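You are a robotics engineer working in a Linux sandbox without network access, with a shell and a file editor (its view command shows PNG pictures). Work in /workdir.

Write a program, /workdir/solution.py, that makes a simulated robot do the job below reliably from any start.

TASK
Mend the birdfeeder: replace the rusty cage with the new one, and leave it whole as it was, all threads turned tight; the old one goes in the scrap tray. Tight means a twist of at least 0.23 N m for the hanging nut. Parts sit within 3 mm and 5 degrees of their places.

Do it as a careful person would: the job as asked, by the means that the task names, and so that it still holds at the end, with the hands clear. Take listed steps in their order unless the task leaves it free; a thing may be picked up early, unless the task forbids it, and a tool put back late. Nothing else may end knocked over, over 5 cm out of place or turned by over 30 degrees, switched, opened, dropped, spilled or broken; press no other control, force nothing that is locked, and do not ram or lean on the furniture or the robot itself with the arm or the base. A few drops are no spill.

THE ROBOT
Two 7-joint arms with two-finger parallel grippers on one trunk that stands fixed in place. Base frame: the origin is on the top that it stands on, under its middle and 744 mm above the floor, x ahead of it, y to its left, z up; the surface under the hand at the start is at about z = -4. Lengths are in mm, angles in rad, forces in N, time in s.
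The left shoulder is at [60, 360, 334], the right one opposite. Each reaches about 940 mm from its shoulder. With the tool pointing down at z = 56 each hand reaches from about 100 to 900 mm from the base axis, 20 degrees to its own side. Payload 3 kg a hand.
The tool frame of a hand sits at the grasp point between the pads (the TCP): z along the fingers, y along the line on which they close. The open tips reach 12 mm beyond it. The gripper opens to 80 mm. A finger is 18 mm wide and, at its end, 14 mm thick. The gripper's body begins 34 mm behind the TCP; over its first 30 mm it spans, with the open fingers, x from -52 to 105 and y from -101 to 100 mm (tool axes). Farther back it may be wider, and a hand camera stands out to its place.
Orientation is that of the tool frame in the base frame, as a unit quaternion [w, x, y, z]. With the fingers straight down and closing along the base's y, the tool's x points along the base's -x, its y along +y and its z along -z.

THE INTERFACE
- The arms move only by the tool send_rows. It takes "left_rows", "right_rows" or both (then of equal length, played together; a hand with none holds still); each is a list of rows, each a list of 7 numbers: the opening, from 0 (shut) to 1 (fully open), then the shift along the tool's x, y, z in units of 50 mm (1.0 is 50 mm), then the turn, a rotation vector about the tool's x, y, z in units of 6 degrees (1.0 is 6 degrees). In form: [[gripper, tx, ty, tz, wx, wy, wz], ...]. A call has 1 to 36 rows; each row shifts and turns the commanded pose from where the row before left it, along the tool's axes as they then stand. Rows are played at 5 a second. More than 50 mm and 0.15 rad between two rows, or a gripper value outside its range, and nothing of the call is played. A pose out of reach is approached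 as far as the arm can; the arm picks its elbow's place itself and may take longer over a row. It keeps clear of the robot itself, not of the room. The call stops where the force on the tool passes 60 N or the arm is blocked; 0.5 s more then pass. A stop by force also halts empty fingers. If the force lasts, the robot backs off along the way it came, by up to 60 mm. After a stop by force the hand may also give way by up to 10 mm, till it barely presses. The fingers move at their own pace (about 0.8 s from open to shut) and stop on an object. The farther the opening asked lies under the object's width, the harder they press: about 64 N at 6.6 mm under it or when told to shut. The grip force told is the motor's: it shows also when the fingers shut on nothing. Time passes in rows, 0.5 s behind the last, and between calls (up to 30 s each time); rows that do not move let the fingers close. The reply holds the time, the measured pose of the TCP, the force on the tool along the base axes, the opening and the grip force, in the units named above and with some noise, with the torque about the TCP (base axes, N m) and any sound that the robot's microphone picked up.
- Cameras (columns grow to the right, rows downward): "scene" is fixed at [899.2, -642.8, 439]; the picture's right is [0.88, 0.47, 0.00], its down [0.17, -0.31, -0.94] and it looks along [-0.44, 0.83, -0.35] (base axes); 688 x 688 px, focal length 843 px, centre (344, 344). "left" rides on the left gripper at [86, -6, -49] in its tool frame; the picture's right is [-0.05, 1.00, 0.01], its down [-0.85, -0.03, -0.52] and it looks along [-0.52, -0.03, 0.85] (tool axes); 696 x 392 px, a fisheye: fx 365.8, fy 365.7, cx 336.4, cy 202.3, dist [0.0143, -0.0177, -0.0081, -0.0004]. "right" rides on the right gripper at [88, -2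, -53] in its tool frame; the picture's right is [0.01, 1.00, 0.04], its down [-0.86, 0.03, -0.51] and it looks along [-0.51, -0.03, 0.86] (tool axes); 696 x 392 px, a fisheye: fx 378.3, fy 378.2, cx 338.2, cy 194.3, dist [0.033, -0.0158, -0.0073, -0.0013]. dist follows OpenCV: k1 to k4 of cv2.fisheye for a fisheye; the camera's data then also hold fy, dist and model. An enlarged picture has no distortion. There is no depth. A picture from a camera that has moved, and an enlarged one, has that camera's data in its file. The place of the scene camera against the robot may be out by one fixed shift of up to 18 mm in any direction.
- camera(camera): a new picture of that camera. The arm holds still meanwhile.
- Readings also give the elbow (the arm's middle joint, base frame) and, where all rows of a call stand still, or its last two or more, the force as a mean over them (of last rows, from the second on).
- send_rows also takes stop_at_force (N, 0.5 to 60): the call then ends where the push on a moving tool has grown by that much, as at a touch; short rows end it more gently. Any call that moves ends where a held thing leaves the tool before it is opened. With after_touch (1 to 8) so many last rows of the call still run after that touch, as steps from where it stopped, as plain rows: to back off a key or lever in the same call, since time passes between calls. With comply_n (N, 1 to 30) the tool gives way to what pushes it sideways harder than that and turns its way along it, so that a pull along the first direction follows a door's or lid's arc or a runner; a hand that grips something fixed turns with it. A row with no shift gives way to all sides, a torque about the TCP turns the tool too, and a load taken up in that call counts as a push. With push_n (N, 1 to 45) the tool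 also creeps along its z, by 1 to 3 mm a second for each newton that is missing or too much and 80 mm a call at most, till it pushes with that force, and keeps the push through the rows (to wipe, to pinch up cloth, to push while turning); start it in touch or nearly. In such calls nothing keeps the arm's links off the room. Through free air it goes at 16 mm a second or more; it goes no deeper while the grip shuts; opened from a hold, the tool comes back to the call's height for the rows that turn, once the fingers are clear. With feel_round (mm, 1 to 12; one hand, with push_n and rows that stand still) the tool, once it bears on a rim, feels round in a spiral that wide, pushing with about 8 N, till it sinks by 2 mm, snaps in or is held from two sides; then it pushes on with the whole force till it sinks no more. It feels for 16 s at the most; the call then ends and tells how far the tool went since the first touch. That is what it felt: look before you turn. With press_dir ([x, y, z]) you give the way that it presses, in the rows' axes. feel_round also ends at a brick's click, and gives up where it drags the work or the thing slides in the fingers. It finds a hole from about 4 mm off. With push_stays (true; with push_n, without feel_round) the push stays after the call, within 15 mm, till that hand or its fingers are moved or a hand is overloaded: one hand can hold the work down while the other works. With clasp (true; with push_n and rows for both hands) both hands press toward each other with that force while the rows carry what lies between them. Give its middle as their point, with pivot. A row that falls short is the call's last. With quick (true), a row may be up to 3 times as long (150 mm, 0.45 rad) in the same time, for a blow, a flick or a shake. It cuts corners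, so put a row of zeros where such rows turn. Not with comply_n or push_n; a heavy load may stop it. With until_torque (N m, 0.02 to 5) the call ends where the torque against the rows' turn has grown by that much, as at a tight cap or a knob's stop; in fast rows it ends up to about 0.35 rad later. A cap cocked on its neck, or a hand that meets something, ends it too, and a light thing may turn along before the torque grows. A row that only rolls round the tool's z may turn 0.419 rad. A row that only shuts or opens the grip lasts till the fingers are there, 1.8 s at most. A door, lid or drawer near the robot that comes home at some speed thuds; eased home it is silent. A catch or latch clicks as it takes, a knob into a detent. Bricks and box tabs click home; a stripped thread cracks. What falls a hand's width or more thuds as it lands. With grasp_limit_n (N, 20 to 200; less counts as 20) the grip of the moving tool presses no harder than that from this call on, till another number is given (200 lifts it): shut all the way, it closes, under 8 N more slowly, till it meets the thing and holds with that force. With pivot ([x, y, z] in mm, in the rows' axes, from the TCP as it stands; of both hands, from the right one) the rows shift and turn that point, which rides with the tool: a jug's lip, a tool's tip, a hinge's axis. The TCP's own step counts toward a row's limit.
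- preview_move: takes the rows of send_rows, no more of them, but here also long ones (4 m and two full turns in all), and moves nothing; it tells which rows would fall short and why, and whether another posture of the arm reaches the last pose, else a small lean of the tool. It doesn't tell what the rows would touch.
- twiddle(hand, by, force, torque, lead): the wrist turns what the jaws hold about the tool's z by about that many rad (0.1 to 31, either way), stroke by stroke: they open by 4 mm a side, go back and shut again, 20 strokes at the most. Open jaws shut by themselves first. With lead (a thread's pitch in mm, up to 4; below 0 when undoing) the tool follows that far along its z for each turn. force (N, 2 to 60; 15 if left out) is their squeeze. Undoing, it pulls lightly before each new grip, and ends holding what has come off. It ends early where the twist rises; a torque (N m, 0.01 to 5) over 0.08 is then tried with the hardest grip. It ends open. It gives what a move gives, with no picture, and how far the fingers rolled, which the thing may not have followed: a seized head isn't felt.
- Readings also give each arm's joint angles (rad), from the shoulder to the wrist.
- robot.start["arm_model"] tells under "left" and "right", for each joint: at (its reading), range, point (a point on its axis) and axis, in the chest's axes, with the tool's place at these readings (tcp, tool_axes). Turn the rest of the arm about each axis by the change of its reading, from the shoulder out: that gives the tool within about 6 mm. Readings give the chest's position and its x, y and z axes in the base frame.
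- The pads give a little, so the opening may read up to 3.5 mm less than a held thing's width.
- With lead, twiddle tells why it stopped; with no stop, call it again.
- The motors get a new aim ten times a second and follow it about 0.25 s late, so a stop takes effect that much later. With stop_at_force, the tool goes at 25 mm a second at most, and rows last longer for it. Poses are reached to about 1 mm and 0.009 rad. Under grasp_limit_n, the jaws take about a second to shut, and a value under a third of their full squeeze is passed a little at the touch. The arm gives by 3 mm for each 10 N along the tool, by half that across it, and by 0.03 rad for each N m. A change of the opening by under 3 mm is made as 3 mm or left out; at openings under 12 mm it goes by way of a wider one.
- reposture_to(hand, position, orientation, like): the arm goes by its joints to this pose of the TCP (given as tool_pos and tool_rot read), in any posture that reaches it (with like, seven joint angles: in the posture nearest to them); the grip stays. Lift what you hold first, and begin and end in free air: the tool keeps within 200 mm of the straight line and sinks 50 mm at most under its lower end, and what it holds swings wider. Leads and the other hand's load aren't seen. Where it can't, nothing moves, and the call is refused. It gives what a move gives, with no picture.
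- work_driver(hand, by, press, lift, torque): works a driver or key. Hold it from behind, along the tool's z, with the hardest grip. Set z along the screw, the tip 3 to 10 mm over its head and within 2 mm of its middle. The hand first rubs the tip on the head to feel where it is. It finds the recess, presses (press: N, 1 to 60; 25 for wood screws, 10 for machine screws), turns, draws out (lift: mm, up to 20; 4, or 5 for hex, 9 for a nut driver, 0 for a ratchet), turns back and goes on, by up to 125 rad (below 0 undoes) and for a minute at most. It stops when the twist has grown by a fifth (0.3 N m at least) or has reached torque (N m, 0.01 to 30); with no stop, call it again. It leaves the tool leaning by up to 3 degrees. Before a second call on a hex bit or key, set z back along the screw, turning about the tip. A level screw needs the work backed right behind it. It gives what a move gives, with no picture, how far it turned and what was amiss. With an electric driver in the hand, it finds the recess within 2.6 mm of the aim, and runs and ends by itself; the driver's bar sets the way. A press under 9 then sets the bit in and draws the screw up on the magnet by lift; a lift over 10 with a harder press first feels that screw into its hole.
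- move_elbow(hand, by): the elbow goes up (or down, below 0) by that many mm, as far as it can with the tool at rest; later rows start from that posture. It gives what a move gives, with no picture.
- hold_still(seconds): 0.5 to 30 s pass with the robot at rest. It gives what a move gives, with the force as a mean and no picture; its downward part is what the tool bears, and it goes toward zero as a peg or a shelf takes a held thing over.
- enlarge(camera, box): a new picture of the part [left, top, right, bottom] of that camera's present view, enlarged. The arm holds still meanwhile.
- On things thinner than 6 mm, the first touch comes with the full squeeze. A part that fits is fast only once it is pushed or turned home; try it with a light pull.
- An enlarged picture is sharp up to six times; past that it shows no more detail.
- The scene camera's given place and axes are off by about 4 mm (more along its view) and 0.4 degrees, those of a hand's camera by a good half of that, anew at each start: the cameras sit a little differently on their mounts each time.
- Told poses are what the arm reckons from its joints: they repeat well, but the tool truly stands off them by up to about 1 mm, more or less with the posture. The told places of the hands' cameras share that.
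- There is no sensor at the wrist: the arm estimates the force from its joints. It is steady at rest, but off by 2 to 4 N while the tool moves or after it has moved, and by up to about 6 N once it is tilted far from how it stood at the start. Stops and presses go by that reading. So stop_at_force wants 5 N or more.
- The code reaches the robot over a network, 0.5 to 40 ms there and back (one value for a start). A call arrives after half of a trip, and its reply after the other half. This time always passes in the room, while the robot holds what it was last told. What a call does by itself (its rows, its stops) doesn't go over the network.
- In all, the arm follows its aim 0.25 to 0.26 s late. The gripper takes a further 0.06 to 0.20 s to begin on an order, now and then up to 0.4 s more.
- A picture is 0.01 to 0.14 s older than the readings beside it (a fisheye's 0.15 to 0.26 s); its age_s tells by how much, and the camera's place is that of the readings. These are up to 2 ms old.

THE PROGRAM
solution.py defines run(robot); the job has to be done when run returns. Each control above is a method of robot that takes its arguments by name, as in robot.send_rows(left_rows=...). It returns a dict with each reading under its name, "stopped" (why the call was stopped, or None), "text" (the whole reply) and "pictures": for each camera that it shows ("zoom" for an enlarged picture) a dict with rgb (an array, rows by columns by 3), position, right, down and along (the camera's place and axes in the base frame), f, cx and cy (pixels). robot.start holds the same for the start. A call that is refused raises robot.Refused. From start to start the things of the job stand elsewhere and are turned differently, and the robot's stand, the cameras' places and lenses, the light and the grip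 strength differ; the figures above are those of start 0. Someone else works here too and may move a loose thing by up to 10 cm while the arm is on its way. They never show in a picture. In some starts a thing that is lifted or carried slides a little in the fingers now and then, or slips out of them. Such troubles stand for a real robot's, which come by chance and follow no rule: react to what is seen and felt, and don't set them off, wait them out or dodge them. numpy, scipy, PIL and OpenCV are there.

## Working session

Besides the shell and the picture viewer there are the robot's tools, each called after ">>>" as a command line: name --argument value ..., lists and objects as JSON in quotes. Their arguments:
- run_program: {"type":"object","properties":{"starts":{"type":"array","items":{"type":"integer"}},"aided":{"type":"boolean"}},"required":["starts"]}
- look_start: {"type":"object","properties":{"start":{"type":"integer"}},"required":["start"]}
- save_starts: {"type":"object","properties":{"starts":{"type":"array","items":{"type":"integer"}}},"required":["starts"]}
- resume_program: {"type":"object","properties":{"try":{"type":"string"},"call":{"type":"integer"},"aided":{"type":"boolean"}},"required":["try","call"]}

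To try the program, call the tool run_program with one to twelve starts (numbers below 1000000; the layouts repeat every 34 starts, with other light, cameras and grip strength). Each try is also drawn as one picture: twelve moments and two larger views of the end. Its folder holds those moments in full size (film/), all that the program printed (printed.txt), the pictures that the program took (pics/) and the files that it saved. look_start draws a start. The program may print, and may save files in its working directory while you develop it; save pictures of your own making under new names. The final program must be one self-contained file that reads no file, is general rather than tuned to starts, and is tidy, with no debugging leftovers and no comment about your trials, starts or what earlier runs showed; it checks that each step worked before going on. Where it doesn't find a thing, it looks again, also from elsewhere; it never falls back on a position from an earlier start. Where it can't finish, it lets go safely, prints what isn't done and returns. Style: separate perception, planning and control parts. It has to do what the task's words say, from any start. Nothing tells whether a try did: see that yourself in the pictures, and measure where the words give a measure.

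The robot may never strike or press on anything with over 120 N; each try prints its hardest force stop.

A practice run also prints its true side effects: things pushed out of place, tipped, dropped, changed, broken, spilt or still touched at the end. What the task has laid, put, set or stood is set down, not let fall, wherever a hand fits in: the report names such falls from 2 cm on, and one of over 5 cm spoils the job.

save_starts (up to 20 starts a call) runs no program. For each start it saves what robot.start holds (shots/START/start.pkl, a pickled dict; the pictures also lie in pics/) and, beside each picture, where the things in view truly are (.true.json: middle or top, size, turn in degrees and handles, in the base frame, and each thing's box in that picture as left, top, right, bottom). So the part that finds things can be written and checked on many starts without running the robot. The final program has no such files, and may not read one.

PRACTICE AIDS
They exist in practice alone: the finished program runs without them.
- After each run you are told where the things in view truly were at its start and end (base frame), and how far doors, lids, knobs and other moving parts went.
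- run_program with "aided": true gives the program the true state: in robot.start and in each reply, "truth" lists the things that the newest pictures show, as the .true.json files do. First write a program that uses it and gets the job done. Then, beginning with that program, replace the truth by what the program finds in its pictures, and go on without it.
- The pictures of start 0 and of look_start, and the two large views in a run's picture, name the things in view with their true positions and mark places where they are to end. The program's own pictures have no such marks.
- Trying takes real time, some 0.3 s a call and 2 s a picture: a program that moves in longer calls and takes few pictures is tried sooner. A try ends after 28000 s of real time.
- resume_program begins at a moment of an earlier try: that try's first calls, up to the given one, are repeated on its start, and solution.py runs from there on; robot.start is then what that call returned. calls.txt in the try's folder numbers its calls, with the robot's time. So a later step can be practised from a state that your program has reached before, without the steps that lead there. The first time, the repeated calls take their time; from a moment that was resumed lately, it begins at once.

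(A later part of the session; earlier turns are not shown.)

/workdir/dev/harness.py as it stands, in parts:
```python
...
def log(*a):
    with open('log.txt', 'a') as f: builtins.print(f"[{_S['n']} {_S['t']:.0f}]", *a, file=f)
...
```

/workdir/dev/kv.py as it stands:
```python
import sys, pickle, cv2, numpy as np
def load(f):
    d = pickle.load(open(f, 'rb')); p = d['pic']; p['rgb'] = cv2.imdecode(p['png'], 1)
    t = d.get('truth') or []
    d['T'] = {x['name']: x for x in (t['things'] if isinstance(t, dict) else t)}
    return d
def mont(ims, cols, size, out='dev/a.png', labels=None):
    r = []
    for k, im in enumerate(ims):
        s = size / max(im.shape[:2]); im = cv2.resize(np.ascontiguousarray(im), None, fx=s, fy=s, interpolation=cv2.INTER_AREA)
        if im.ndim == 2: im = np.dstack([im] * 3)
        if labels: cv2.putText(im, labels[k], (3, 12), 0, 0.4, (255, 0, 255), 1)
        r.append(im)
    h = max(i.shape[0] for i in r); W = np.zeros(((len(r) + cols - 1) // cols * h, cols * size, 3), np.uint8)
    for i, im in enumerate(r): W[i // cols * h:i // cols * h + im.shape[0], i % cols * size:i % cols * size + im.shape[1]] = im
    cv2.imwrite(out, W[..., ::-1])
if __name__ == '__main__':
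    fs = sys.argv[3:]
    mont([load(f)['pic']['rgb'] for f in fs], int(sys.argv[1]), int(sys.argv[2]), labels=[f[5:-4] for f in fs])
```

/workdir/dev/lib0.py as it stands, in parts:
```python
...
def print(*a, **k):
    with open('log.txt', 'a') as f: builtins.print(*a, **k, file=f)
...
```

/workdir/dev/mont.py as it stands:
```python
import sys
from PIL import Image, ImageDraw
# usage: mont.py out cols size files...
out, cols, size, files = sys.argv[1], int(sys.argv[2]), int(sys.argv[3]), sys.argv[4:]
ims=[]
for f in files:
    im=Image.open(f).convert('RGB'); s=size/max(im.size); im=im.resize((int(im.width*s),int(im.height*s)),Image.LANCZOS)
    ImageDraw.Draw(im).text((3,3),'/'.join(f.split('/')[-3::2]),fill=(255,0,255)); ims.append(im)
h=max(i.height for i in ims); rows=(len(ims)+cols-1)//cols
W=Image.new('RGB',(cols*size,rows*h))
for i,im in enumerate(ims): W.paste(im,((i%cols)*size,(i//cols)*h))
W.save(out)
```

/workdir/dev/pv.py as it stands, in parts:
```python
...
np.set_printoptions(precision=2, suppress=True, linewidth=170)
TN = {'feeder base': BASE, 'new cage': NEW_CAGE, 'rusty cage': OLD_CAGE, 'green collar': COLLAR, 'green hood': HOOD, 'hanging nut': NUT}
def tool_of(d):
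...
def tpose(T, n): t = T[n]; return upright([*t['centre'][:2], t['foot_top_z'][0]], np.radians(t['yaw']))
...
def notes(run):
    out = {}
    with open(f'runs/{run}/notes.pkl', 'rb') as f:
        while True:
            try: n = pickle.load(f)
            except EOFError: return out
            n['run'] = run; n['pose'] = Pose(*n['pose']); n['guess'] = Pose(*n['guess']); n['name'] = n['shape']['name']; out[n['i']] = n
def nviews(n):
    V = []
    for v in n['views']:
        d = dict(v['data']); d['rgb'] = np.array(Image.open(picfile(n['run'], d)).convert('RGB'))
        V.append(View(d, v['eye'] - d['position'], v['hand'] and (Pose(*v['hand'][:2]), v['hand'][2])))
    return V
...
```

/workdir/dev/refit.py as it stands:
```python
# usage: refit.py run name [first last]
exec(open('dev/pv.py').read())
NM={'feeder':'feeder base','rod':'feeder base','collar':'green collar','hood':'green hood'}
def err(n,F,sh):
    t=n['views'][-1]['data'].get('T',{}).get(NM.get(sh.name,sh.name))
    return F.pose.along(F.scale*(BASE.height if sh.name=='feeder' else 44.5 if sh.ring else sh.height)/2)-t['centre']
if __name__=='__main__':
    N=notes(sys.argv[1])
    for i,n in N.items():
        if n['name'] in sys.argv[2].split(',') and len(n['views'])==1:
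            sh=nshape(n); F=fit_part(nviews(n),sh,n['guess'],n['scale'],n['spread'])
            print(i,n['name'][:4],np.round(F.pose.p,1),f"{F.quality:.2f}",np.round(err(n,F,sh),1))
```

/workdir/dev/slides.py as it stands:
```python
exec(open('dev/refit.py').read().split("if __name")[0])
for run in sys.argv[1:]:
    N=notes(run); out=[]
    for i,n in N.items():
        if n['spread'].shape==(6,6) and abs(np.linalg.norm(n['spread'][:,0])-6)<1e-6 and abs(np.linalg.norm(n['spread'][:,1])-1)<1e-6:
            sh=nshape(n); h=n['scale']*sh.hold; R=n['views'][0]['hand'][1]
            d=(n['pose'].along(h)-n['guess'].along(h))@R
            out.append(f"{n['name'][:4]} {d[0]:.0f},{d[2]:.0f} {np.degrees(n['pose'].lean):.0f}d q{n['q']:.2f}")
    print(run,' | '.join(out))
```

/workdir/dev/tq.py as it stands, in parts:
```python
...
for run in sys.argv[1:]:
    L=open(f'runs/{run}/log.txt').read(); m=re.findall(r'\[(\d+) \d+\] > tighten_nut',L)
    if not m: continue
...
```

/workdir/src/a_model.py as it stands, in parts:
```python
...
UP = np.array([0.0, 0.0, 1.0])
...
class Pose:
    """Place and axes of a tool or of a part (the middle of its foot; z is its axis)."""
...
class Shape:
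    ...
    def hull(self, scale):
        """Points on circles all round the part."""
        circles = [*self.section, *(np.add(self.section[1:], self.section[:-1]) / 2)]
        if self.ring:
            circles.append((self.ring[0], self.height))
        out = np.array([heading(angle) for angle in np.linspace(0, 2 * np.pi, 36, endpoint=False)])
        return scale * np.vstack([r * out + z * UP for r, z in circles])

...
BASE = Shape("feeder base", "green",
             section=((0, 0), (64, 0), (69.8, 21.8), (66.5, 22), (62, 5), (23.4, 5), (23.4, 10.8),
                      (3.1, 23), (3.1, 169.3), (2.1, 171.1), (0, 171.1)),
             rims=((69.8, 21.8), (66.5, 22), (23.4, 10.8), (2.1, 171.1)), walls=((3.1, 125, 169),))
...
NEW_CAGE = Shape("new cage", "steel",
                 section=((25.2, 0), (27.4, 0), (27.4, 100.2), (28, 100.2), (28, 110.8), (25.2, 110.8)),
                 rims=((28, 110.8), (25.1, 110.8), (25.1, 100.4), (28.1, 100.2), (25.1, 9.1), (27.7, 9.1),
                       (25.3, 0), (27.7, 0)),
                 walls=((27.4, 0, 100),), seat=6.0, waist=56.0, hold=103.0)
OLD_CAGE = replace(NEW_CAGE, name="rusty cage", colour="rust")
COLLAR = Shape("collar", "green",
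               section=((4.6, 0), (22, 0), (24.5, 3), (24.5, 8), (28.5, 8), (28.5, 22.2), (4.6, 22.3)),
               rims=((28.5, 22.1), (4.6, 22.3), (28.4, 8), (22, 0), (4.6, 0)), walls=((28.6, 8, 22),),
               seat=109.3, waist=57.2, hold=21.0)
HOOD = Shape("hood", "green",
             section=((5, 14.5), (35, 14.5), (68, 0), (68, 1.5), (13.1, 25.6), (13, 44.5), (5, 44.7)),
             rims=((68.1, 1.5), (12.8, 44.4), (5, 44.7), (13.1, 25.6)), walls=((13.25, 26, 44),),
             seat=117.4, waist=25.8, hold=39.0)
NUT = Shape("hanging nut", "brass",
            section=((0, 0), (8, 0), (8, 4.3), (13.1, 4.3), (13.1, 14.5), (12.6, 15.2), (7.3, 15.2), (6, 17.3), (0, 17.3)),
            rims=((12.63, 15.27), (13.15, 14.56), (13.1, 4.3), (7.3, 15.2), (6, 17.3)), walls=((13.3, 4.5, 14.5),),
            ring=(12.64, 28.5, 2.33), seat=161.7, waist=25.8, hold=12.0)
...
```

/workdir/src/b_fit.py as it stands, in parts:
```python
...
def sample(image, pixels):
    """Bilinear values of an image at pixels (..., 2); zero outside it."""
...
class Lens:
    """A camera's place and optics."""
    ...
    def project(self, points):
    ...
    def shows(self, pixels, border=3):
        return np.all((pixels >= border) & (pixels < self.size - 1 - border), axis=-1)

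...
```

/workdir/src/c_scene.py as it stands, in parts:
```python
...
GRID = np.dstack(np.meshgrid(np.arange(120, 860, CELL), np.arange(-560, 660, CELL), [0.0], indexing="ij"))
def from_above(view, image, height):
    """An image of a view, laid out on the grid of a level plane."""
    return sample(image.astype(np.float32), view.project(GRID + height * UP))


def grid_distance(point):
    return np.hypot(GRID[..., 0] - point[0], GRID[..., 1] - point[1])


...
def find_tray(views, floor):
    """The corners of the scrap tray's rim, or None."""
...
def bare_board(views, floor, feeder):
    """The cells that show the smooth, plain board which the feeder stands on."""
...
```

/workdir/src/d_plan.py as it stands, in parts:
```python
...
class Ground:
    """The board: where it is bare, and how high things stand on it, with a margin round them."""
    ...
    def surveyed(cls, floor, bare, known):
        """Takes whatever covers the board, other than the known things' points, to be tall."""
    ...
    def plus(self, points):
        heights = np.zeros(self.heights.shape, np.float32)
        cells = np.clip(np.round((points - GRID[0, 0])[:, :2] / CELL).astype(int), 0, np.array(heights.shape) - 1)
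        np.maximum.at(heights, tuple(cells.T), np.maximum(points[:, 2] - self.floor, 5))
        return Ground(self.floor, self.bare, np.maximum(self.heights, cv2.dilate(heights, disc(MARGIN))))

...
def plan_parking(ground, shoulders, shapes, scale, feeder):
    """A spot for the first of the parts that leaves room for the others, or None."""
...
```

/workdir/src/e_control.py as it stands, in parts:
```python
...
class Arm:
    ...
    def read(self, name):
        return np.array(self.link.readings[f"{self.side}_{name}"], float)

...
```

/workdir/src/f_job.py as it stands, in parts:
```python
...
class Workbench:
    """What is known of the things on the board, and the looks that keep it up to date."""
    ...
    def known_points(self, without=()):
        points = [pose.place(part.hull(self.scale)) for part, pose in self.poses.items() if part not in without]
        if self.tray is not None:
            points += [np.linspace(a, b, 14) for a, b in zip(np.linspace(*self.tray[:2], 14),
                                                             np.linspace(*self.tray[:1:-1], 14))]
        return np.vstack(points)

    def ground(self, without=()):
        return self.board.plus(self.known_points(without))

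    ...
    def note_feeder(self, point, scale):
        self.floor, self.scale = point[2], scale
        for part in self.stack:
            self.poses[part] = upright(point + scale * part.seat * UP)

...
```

View /workdir/dev/a.png

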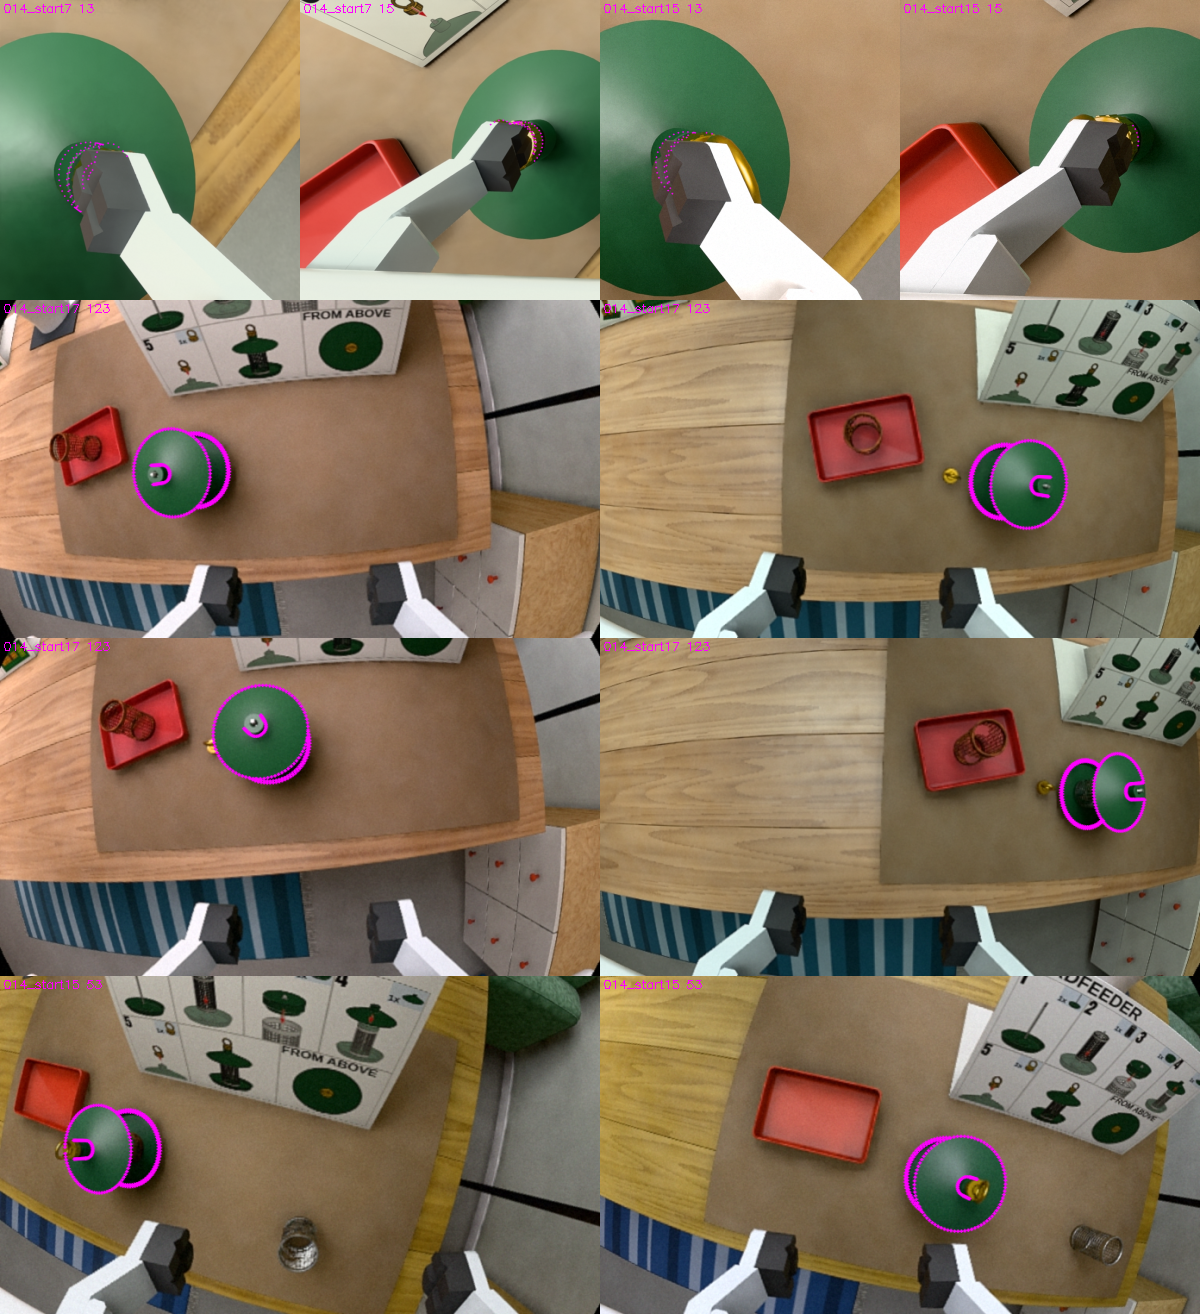

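```bash
cd /workdir && for k in 10 12; do grep "left the tool" -B3 runs/014_start$k/moves.txt | sed 's/\] \[[^]]*\] \[[^]]*\]/]/' | cut -c1-110; done; grep "truth\|heard" runs/014_start1[02]/log.txt | cut -d: -f2- | cut -c1-110 | grep -v "cage.*tilt 0$" | head -20; echo; tail -12 runs/014_start12/moves.txt | cut -c1-150 | head -8; echo; grep -m1 "blocked" -B5 -A9 runs/014_start16/moves.txt | cut -c1-130;  grep -m1 "! " -B8 runs/014_start16/log.txt | cut -c1-130; python3 dev/slides.py 014_start{1,2,9,10,11,12,13,14,15,16,17} | sed 's/ q[0-9.]*//g'
```

```text
329 415.4 right 1 {} [554.8, 16.8, 113.9] 79.8 0.1 None
331 416.9 right 2 {} [554.7, 16.7, 113.9] 55.7 53.6 None
332 418.5 right 5 {} [554.8, 16.8, 125.7] 55.7 54.1 None
333 420.3 right 14 {} [554.5, 16.9, 205.3] 21.7 0.0 stopped in row 7 (right hand): the held thing left the too
219 277.4 right 1 {} [540.0, 151.4, 191.5] 23.8 43.8 None
221 278.3 right 1 {} [540.2, 151.7, 196.8] 23.8 43.7 None
222 279.0 right 1 {} [540.2, 151.3, 201.3] 23.8 43.7 None
223 280.3 right 14 {} [529.7, 112.4, 201.6] 0.0 34.1 stopped in row 5 (right hand): the held thing left the to
--
417 529.0 right 1 {} [553.9, -82.5, 46.6] 51.8 0.1 None
419 530.9 right 2 {} [554.0, -82.5, 47.0] 24.1 44.2 None
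420 532.5 right 5 {} [553.7, -83.1, 59.2] 24.1 44.1 None
421 533.5 right 5 {} [553.0, -82.4, 146.7] 0.0 34.3 stopped in row 3 (right hand): the held thing left the too
[235 300]    truth hanging nut [555.0, 19.0, 204.0] -> [544.0, -116.0, 40.0] tilt 0
[272 346]    truth green hood [554.0, 19.0, 142.0] -> [540.0, -230.0, 39.0] tilt 0
[302 382]    truth green collar [553.0, 19.0, 122.0] -> [633.0, 155.0, 28.0] tilt 0
[223 280]    text ['heard: thud', 'stopped in row 5 (right hand): the held thing left the tool; the commanded 
[228 287]    truth hanging nut [541.0, 151.0, 198.0] -> [496.0, 20.0, 29.0] tilt 38
[247 312]    truth green hood [542.0, 151.0, 138.0] -> [552.0, -80.0, 44.0] tilt 0
[282 354]    truth green collar [542.0, 151.0, 120.0] -> [588.0, 31.0, 33.0] tilt 0
[389 492]    truth green collar [589.0, 31.0, 19.0] -> [542.0, 152.0, 194.0] tilt 0
[448 566]    truth green hood [555.0, -79.0, 29.0] -> [542.0, 152.0, 190.0] tilt 0

454 576.8 right 2 {} [542.5, 149.9, 156.2] [0.7, -1.3, 0.8] [0.2, 0.19, -0.11] 48.2 0.0 None
455 578.1 right 4 {} [543.2, 150.0, 210.9] [2.1, 0.2, -0.2] [0.15, 0.41, -0.07] 48.2 0.1 None
456 578.9 right 1 {} [543.3, 150.2, 210.9] [2.0, 0.3, 0.0] [0.12, 0.43, -0.08] 48.2 0.0 None
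458 581.4 right 9 {} [541.3, -129.5, 411.3] [0.9, 1.8, 0.5] [-0.14, 0.14, -0.13] 48.2 0.0 None
459 582.9 left 5 {} [540.5, 289.3, 410.3] [1.0, 0.4, -1.3] [-0.03, 0.19, 0.04] 76.3 0.1 None
460 583.6 left 1 {} [540.0, 289.7, 410.1] [1.3, 0.3, -1.5] [0.02, 0.19, 0.01] 76.3 0.0 None
462 584.4 right 1 {} [540.8, -129.3, 410.8] [1.8, 1.0, 1.7] [-0.06, 0.14, -0.13] 48.2 0.0 None
464 587.2 left 5 {} [519.9, 450.3, 409.7] [1.8, -2.9, -0.3] [0.23, 0.24, -0.13] 76.3 0.1 None

296 378.4 left 2 {} [556.3, 454.3, 27.6] [1.0, 2.2, 0.6] [0.04, -0.2, -0.17] 77.5 0.2 None
297 379.7 left 4 {} [556.2, 453.6, 82.1] [-0.1, 0.9, 2.0] [0.1, -0.12, -0.26] 77.5 0.0 None
298 380.4 left 1 {} [556.4, 453.8, 82.2] [0.2, 0.8, 1.5] [0.01, -0.09, -0.23] 77.5 0.0 None
300 382.5 left 6 {} [552.7, 452.5, 310.0] [0.2, 4.9, 0.4] [-0.16, -0.16, -0.16] 77.5 0.0 None
301 383.2 left 1 {} [553.1, 452.7, 317.2] [1.4, 2.0, 1.2] [-0.12, -0.1, -0.31] 77.5 0.0 None
302 384.0 left 11 {} [551.4, 447.1, 318.3] [0.9, 2.0, 2.0] [0.17, -0.06, -0.22] 77.5 0.0 stopped in row 2 (left hand): the arm was
303 384.9 left 10 {} [550.8, 439.0, 321.9] [0.5, 4.3, 3.9] [0.14, -0.07, -0.19] 77.5 0.0 stopped in row 2 (left hand): the arm was
304 387.5 left 10 {} [540.4, 289.7, 410.8] [2.3, 1.8, -0.6] [-0.22, 0.29, -0.01] 77.5 0.0 None
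305 389.3 right 6 {} [539.4, -128.8, 410.1] [-2.0, -2.4, -0.5] [0.06, -0.06, -0.13] 48.3 0.0 None
306 390.0 left 1 {} [540.3, 289.9, 410.4] [1.9, 2.0, -0.9] [-0.42, 0.18, -0.03] 77.5 0.0 None
308 390.8 right 1 {} [539.7, -130.0, 410.1] [-2.0, -2.4, -0.2] [0.09, 0.01, -0.04] 48.3 0.0 None
310 394.0 left 5 {} [519.9, 450.8, 410.4] [0.9, 3.3, 0.0] [-0.38, -0.08, -0.1] 77.5 0.1 None
311 395.3 right 2 {} [539.7, -130.2, 410.0] [-2.2, -2.1, -0.1] [0.05, 0.03, -0.04] 80.2 0.0 None
312 397.4 right 8 {} [470.2, 43.3, 201.1] [-1.3, -0.5, -2.4] [0.13, 0.27, -0.02] 80.2 0.1 None
313 398.4 right 2 {} [468.0, 45.1, 168.6] [-1.0, -0.2, 0.3] [-0.13, 0.01, 0.16] 80.2 0.1 None
[288 369]    fit62 collar v1 [556.7 449.6  20.2] lean 2.6 q 1.05 err [0.8 0.1 1.8] tilt 0
[288 369]    fit63 collar v1 [557.  450.9  19.3] lean 0.5 q 1.01 err [1.  0.9 0.9] tilt 0
[288 369]    fit64 collar v1 [557.9 453.2  21.1] lean 8.2 q 1.00 err [1.4 1.8 2.6] tilt 0
[295 377] < lower 2.32
[295 377] > let_go
[299 380]    fit65 collar v1 [555.7 452.2   6.7] lean 1.5 q 1.14 err [-0.   0.2  2.3] tilt 0
[299 380] > survey
[300 382]    text ['the left wrist leant on something, up to 29 N']
[300 382] ! survey Trouble('the left hand did not get to [556. 454. 317.]: it fell short')
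014_start1 hang -0,1 0d | hang -0,1 1d | hood 0,-0 0d | hood 0,-0 0d | coll 0,0 1d | coll 2,-1 11d | rust -1,1 0d | rust -1,1 0d | new  0,-0 0d | new  0,-0 0d | coll 0,-1 2d | coll 0,-0 1d | hood 1,-0 0d | hood 1,-0 0d | hang -2,1 0d | hang -2,1 0d
014_start2 hang -1,0 0d | hang -1,0 0d | hood -0,1 0d | hood -0,1 0d | coll -0,1 2d | coll -0,1 2d | rust -1,-0 0d | rust -1,-0 1d | new  -0,0 0d | new  -0,0 0d | coll 0,0 2d | coll 0,0 2d | hood 0,0 0d | hood 0,0 0d | hang -1,1 1d | hang -1,1 1d
014_start9 hang -1,1 1d | hang -1,1 1d | hood 0,-0 0d | hood 0,-0 0d | coll -1,1 1d | coll 1,0 10d | rust -1,1 0d | rust -1,1 0d | new  1,1 1d | new  1,1 1d | coll 0,-0 1d | coll 0,-0 1d | hood 0,-0 0d | hood 0,-0 0d | hang -0,0 1d | hang -0,0 1d
014_start10 hang -1,0 1d | hang -1,0 1d | hood 0,-0 0d | hood 0,-0 0d | coll 0,-0 1d | coll -1,0 2d
014_start11 hang -1,0 0d | hang -1,0 0d | hood 0,-0 0d | hood 0,-0 0d | coll -1,1 2d | coll -1,1 2d | rust -1,0 0d | rust -1,0 0d | new  0,0 1d | new  0,0 1d | coll -0,-0 1d | coll -0,-0 1d | hood 0,-0 0d | hood 0,-0 0d | hang 1,-0 0d | hang 1,-0 0d
014_start12 hood 0,-0 0d | hood 0,-0 0d | coll -0,0 1d | coll -0,0 2d | rust 0,0 0d | rust 0,0 0d | new  -0,0 0d | new  1,0 0d | coll 0,-0 1d | coll -0,-0 2d | hood -0,-0 0d | hood -0,-0 0d
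014_start13 hang -1,1 0d | hang -1,1 1d | hood 0,-1 0d | hood 0,-1 0d | coll -0,0 2d | coll -0,0 2d | rust -0,0 0d | rust 1,1 1d | new  5,-5 0d | new  7,-6 0d | coll 0,0 2d | coll 1,0 2d | hood 0,0 0d | hood 0,0 0d | hang 1,0 1d | hang 1,0 1d
014_start14 hang -1,2 1d | hang -1,2 1d | hood 1,0 0d | hood 1,0 0d | coll -0,2 1d | coll -0,2 1d | rust -4,4 1d | rust -5,3 1d | new  0,1 0d | new  0,1 0d | coll 0,1 1d | coll 0,1 1d | hood 0,0 0d | hood 0,0 0d | hang -1,1 1d | hang -1,1 1d
014_start15 hang -2,1 1d | hang -2,1 1d | hood 1,-1 1d | hood 1,-1 1d | coll -0,1 1d | coll -0,1 2d | rust -1,1 0d | rust -1,1 0d | new  0,0 0d | new  0,1 1d | coll -1,-0 1d | coll -1,-0 2d | hood -0,-0 0d | hood -0,-0 0d | hang -0,-0 0d | hang -0,-0 0d
014_start16 hang -1,1 1d | hang -1,1 1d | hood 1,1 0d | hood 1,1 0d | coll -0,-0 0d | coll 1,-1 8d | rust -0,1 1d | rust -0,1 1d | new  0,0 0d | new  0,0 0d | coll 0,-1 1d | coll 1,-1 8d | hood -0,-0 0d | hood -0,-0 0d | hang -1,1 0d | hang -1,1 0d
014_start17 hang -1,1 0d | hang -1,1 0d | hood 0,0 0d | hood 0,0 0d | coll -0,1 1d | coll -1,1 3d | rust -0,0 0d | rust -0,0 0d | new  -0,0 0d | new  -0,0 0d | coll -3,5 0d | coll -4,5 3d | hood 0,1 1d | hood 0,1 1d
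```

```bash
cd /workdir && ls runs/014_start16/film | head -20; python3 dev/mont.py dev/a.png 3 420 shots/16/pics/*scene.png runs/014_start16/film/*0[67]* ; grep -l "leant" runs/01[34]*/log.txt; python3 -c "
import pickle,glob
for k in range(20):
    s=pickle.load(open(f'shots/{k}/start.pkl','rb')); print(k,s['pictures']['scene']['position'],end='; ')"
```

```text
00_0s.png
01_38s.png
02_74s.png
03_109s.png
04_153s.png
05_214s.png
06_265s.png
07_368s.png
08_512s.png
09_632s.png
10_739s.png
11_842s.png
runs/014_start16/log.txt
0 [ 899.2 -642.8  439. ]; 1 [940.6 688.8 548.6]; 2 [1052.4  591.3  470.8]; 3 [1557.2  524.1  385.5]; 4 [955.9 644.4 470.2]; 5 [1046.7  628.3  466.9]; 6 [ 936.6 -717.1  390.5]; 7 [803.4 822.3 519.6]; 8 [804.5 716.3 518.1]; 9 [1119.8  571.9  339.2]; 10 [ 845.7 -779.6  439.7]; 11 [ 968.8 -736.6  420.6]; 12 [1012.7  723.1  450.8]; 13 [900.7 711.  542.8]; 14 [1230.9  419.6  377.2]; 15 [ 896.4 -746.9  471.1]; 16 [1218.3  568.3  349.8]; 17 [1141.7 1025.7  619.5]; 18 [ 761.  -746.7  340.2]; 19 [1204.2  941.8  467.4]; 
```

View /workdir/dev/a.png

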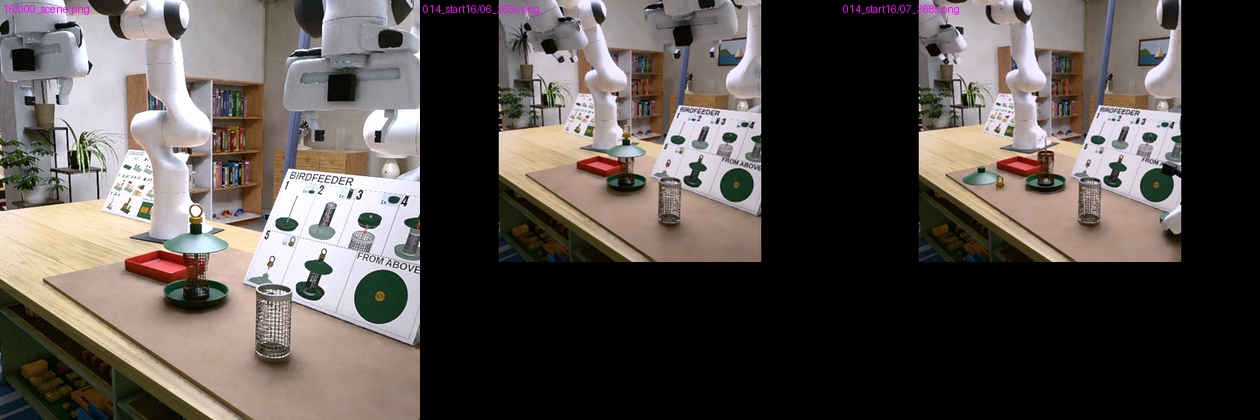

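```bash
cd /workdir && python3 dev/mont.py dev/a.png 3 420 $(for k in 16 7 12; do ls runs/014_start$k/pics/*left.png | sed -n 2p; done) shots/{6,11,18}/pics/*scene.png; ls runs/014_start16/pics/*left.png | head -3
```

```text
runs/014_start16/pics/000_left.png
runs/014_start16/pics/007_left.png
runs/014_start16/pics/060_left.png
```

View /workdir/dev/a.png

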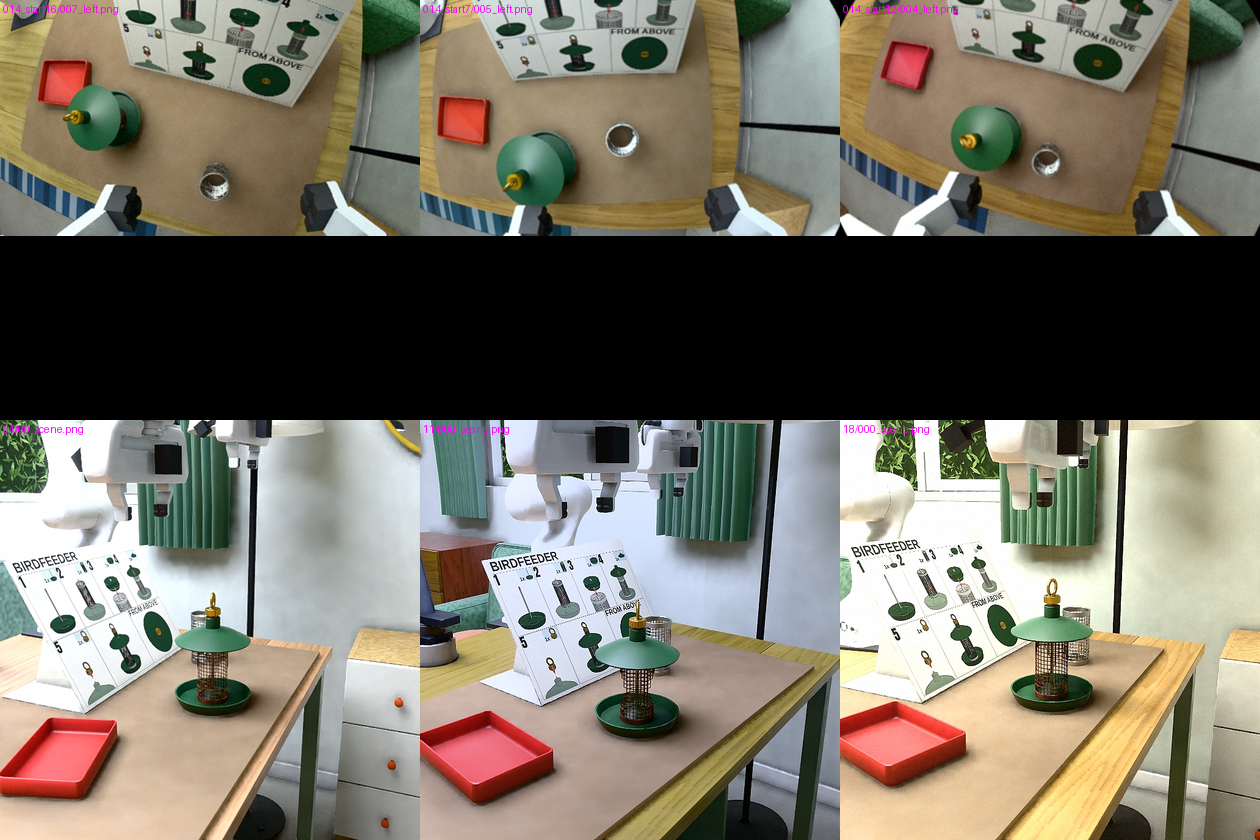

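```bash
cd /workdir && python3 - <<'P'
exec(open('dev/pv.py').read())
ims=[]
for k in (6,10,11,15,18,0):
    s=pickle.load(open(f'shots/{k}/start.pkl','rb')); p=s['pictures']['scene']; ims.append(p['rgb'][:110,288:])
    g=p['rgb'].max(2)[60:200].mean(0); c=380+np.argmin(np.convolve(g,np.ones(9),'same')[380:640]); L=Lens(p)
    r=L.pose.R@[(c-344)/p['f'],(130-344)/p['f'],1]
    q=s['pictures']['left']; V=Lens(q); best=[]
    for t in np.arange(1200,2200,10):
        x=L.pose.p+t*r; P=np.array([[x[0],x[1],z] for z in np.arange(-300,200,10)]); u=V.project(P); ok=V.shows(u)
        if ok.sum()>8: best.append((sample(q['rgb'].max(2).astype(np.float32),u[ok]).mean(),x[0],x[1],t))
    print(k,c,p['f'],np.array(min(best)))
mont(ims,3,400)
P
```

```text
6 414 833.4 [  11.23  396.5   672.41 1440.  ]
10 540 876.4 [  53.47  621.92  811.67 1530.  ]
11 575 873.3 [  17.86  511.11  764.85 1480.  ]
15 460 792.5 [   5.88  572.13  782.7  1510.  ]
18 460 866.2 [   9.25  579.96  779.78 1480.  ]
0 546 843.2 [  18.17  520.76  781.88 1400.  ]
```

View /workdir/dev/a.png

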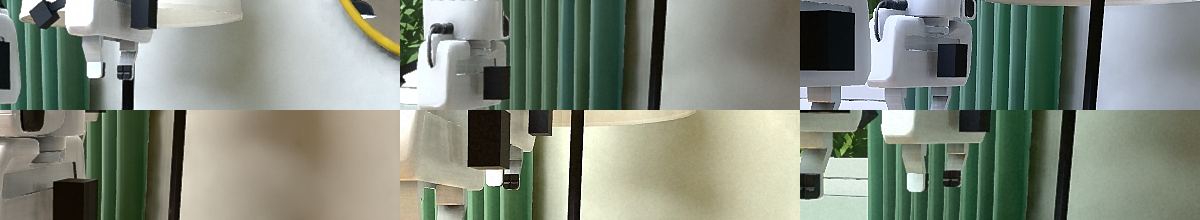

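```bash
cd /workdir && cat > dev/t9.py <<'P'
exec(open('dev/pv.py').read())
import types,re
def bench_at(run, i):
    N=notes(run); n=N[i]; V=nviews(n); T=n['views'][-1]['data']['T']; k=int(run.split('start')[1])%34
    W=Workbench(types.SimpleNamespace(start=pickle.load(open(f'shots/{k}/start.pkl','rb'))))
    W.note_feeder(tpose(T,'feeder base').p+UP*.5,n['scale']); W.poses[NEW_CAGE]=tpose(T,'new cage')
    W.tray=find_tray(V,W.floor); bare=bare_board(V,W.floor,W.poses[BASE].p); W.board=Ground.surveyed(W.floor,bare,W.known_points())
    return W,V
def first_park(run):
    L=open(f'runs/{run}/log.txt').read(); return int(re.findall(r'fit(\d+) feeder v',L[:L.index('> park')])[-1])
def show(W,spots=()):
    g=W.ground(); im=np.dstack([np.clip(g.heights,0,255)+60*(g.heights>0),g.bare*160,0*g.heights]).clip(0,255).astype(np.uint8)
    im=cv2.resize(im,None,fx=2,fy=2,interpolation=0)
    for p,r in spots: c=(p-GRID[0,0])/2; cv2.circle(im,(int(c[1]),int(c[0])),int(r/2),(255,255,255),1)
    return im
if __name__=='__main__':
    ims=[];R=sys.argv[1:]
    for run in R:
        W,V=bench_at(run,first_park(run)); g=W.ground().plus(W.tray_middle+OLD_CAGE.hull(W.scale)); S=[]; parts=[NUT,HOOD,COLLAR]; t=time.time()
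        for j,p in enumerate(parts):
            s=plan_parking(g,W.shoulders,parts[j:],W.scale,W.poses[BASE].p)
            if s: S.append((s.point,p.radius*W.scale)); g=g.plus(s.point+p.hull(W.scale))
            print(run if j==0 else '',s and (s.point[:2].tolist(),s.side[0],round(np.degrees(Pose(0,s.axes).azimuth))),end='')
        print(f' {time.time()-t:.1f}s'); ims.append(show(W,S))
    mont(ims,min(4,len(R)),600 if len(R)<3 else 305,labels=R)
P
python3 dev/t9.py 014_start15 014_start16
```

```text
014_start15 ([340.0, -328.0], 'r', 180) ([280.0, -224.0], 'r', 125) ([592.0, 140.0], 'l', 180) 0.8s
014_start16 ([564.0, -68.0], 'r', 270) ([540.0, -176.0], 'r', 125) ([628.0, 132.0], 'l', 180) 0.3s
```

View /workdir/dev/a.png

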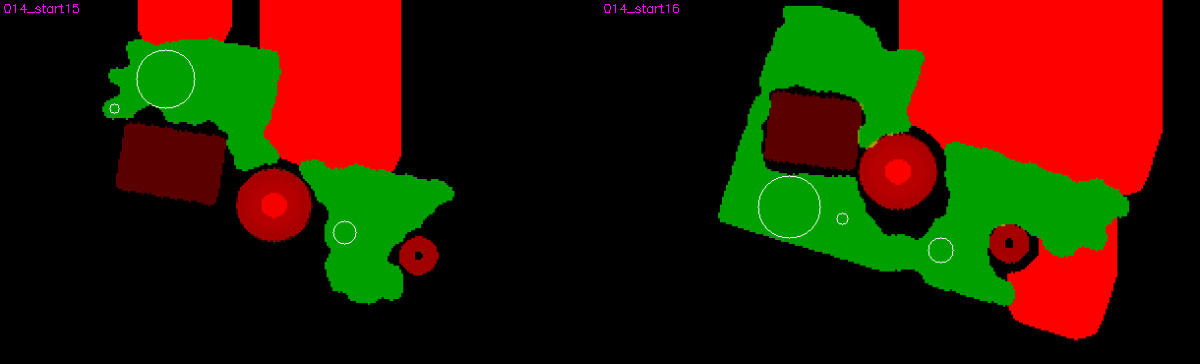

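```bash
cd /workdir && cat > dev/t10.py <<'P'
exec(open('dev/t9.py').read().split("if __name")[0])
ims=[]
for run in sys.argv[1:]:
    W,V=bench_at(run,first_park(run)); floor=W.floor; feeder=W.poses[BASE].p
    near = (grid_distance(feeder) > 95) & (grid_distance(feeder) < 170)
    for view in V:
        tone = cv2.GaussianBlur(view.tone, (0, 0), 0.9)
        slope = np.hypot(cv2.Sobel(tone, cv2.CV_32F, 1, 0), cv2.Sobel(tone, cv2.CV_32F, 0, 1)).max(2) / 8
        slope = from_above(view, cv2.dilate(slope, np.ones((3, 3))), floor)
        hue = from_above(view, -np.diff(tone, axis=2), floor)
        plain = (slope > 0) & (slope < 0.016) & (hue.sum(2) > 0.1)
        d=hue-np.median(hue[plain&near],axis=0); print(run,np.percentile(slope[near&(slope>0)],[10,25,50])*100)
        ims+= [from_above(view,view.data['rgb'],floor).astype(np.uint8), np.dstack([(slope>0.016)*255,(np.abs(d[...,0])>.075)*255,(np.abs(d[...,1])>.075)*255]).astype(np.uint8)]
mont(ims,4,305)
P
python3 dev/t10.py 014_start15 014_start16
```

```text
014_start15 [0.85 1.1  1.74]
014_start15 [0.79 1.02 1.42]
014_start16 [0.68 0.89 1.38]
014_start16 [0.54 0.73 1.15]
```

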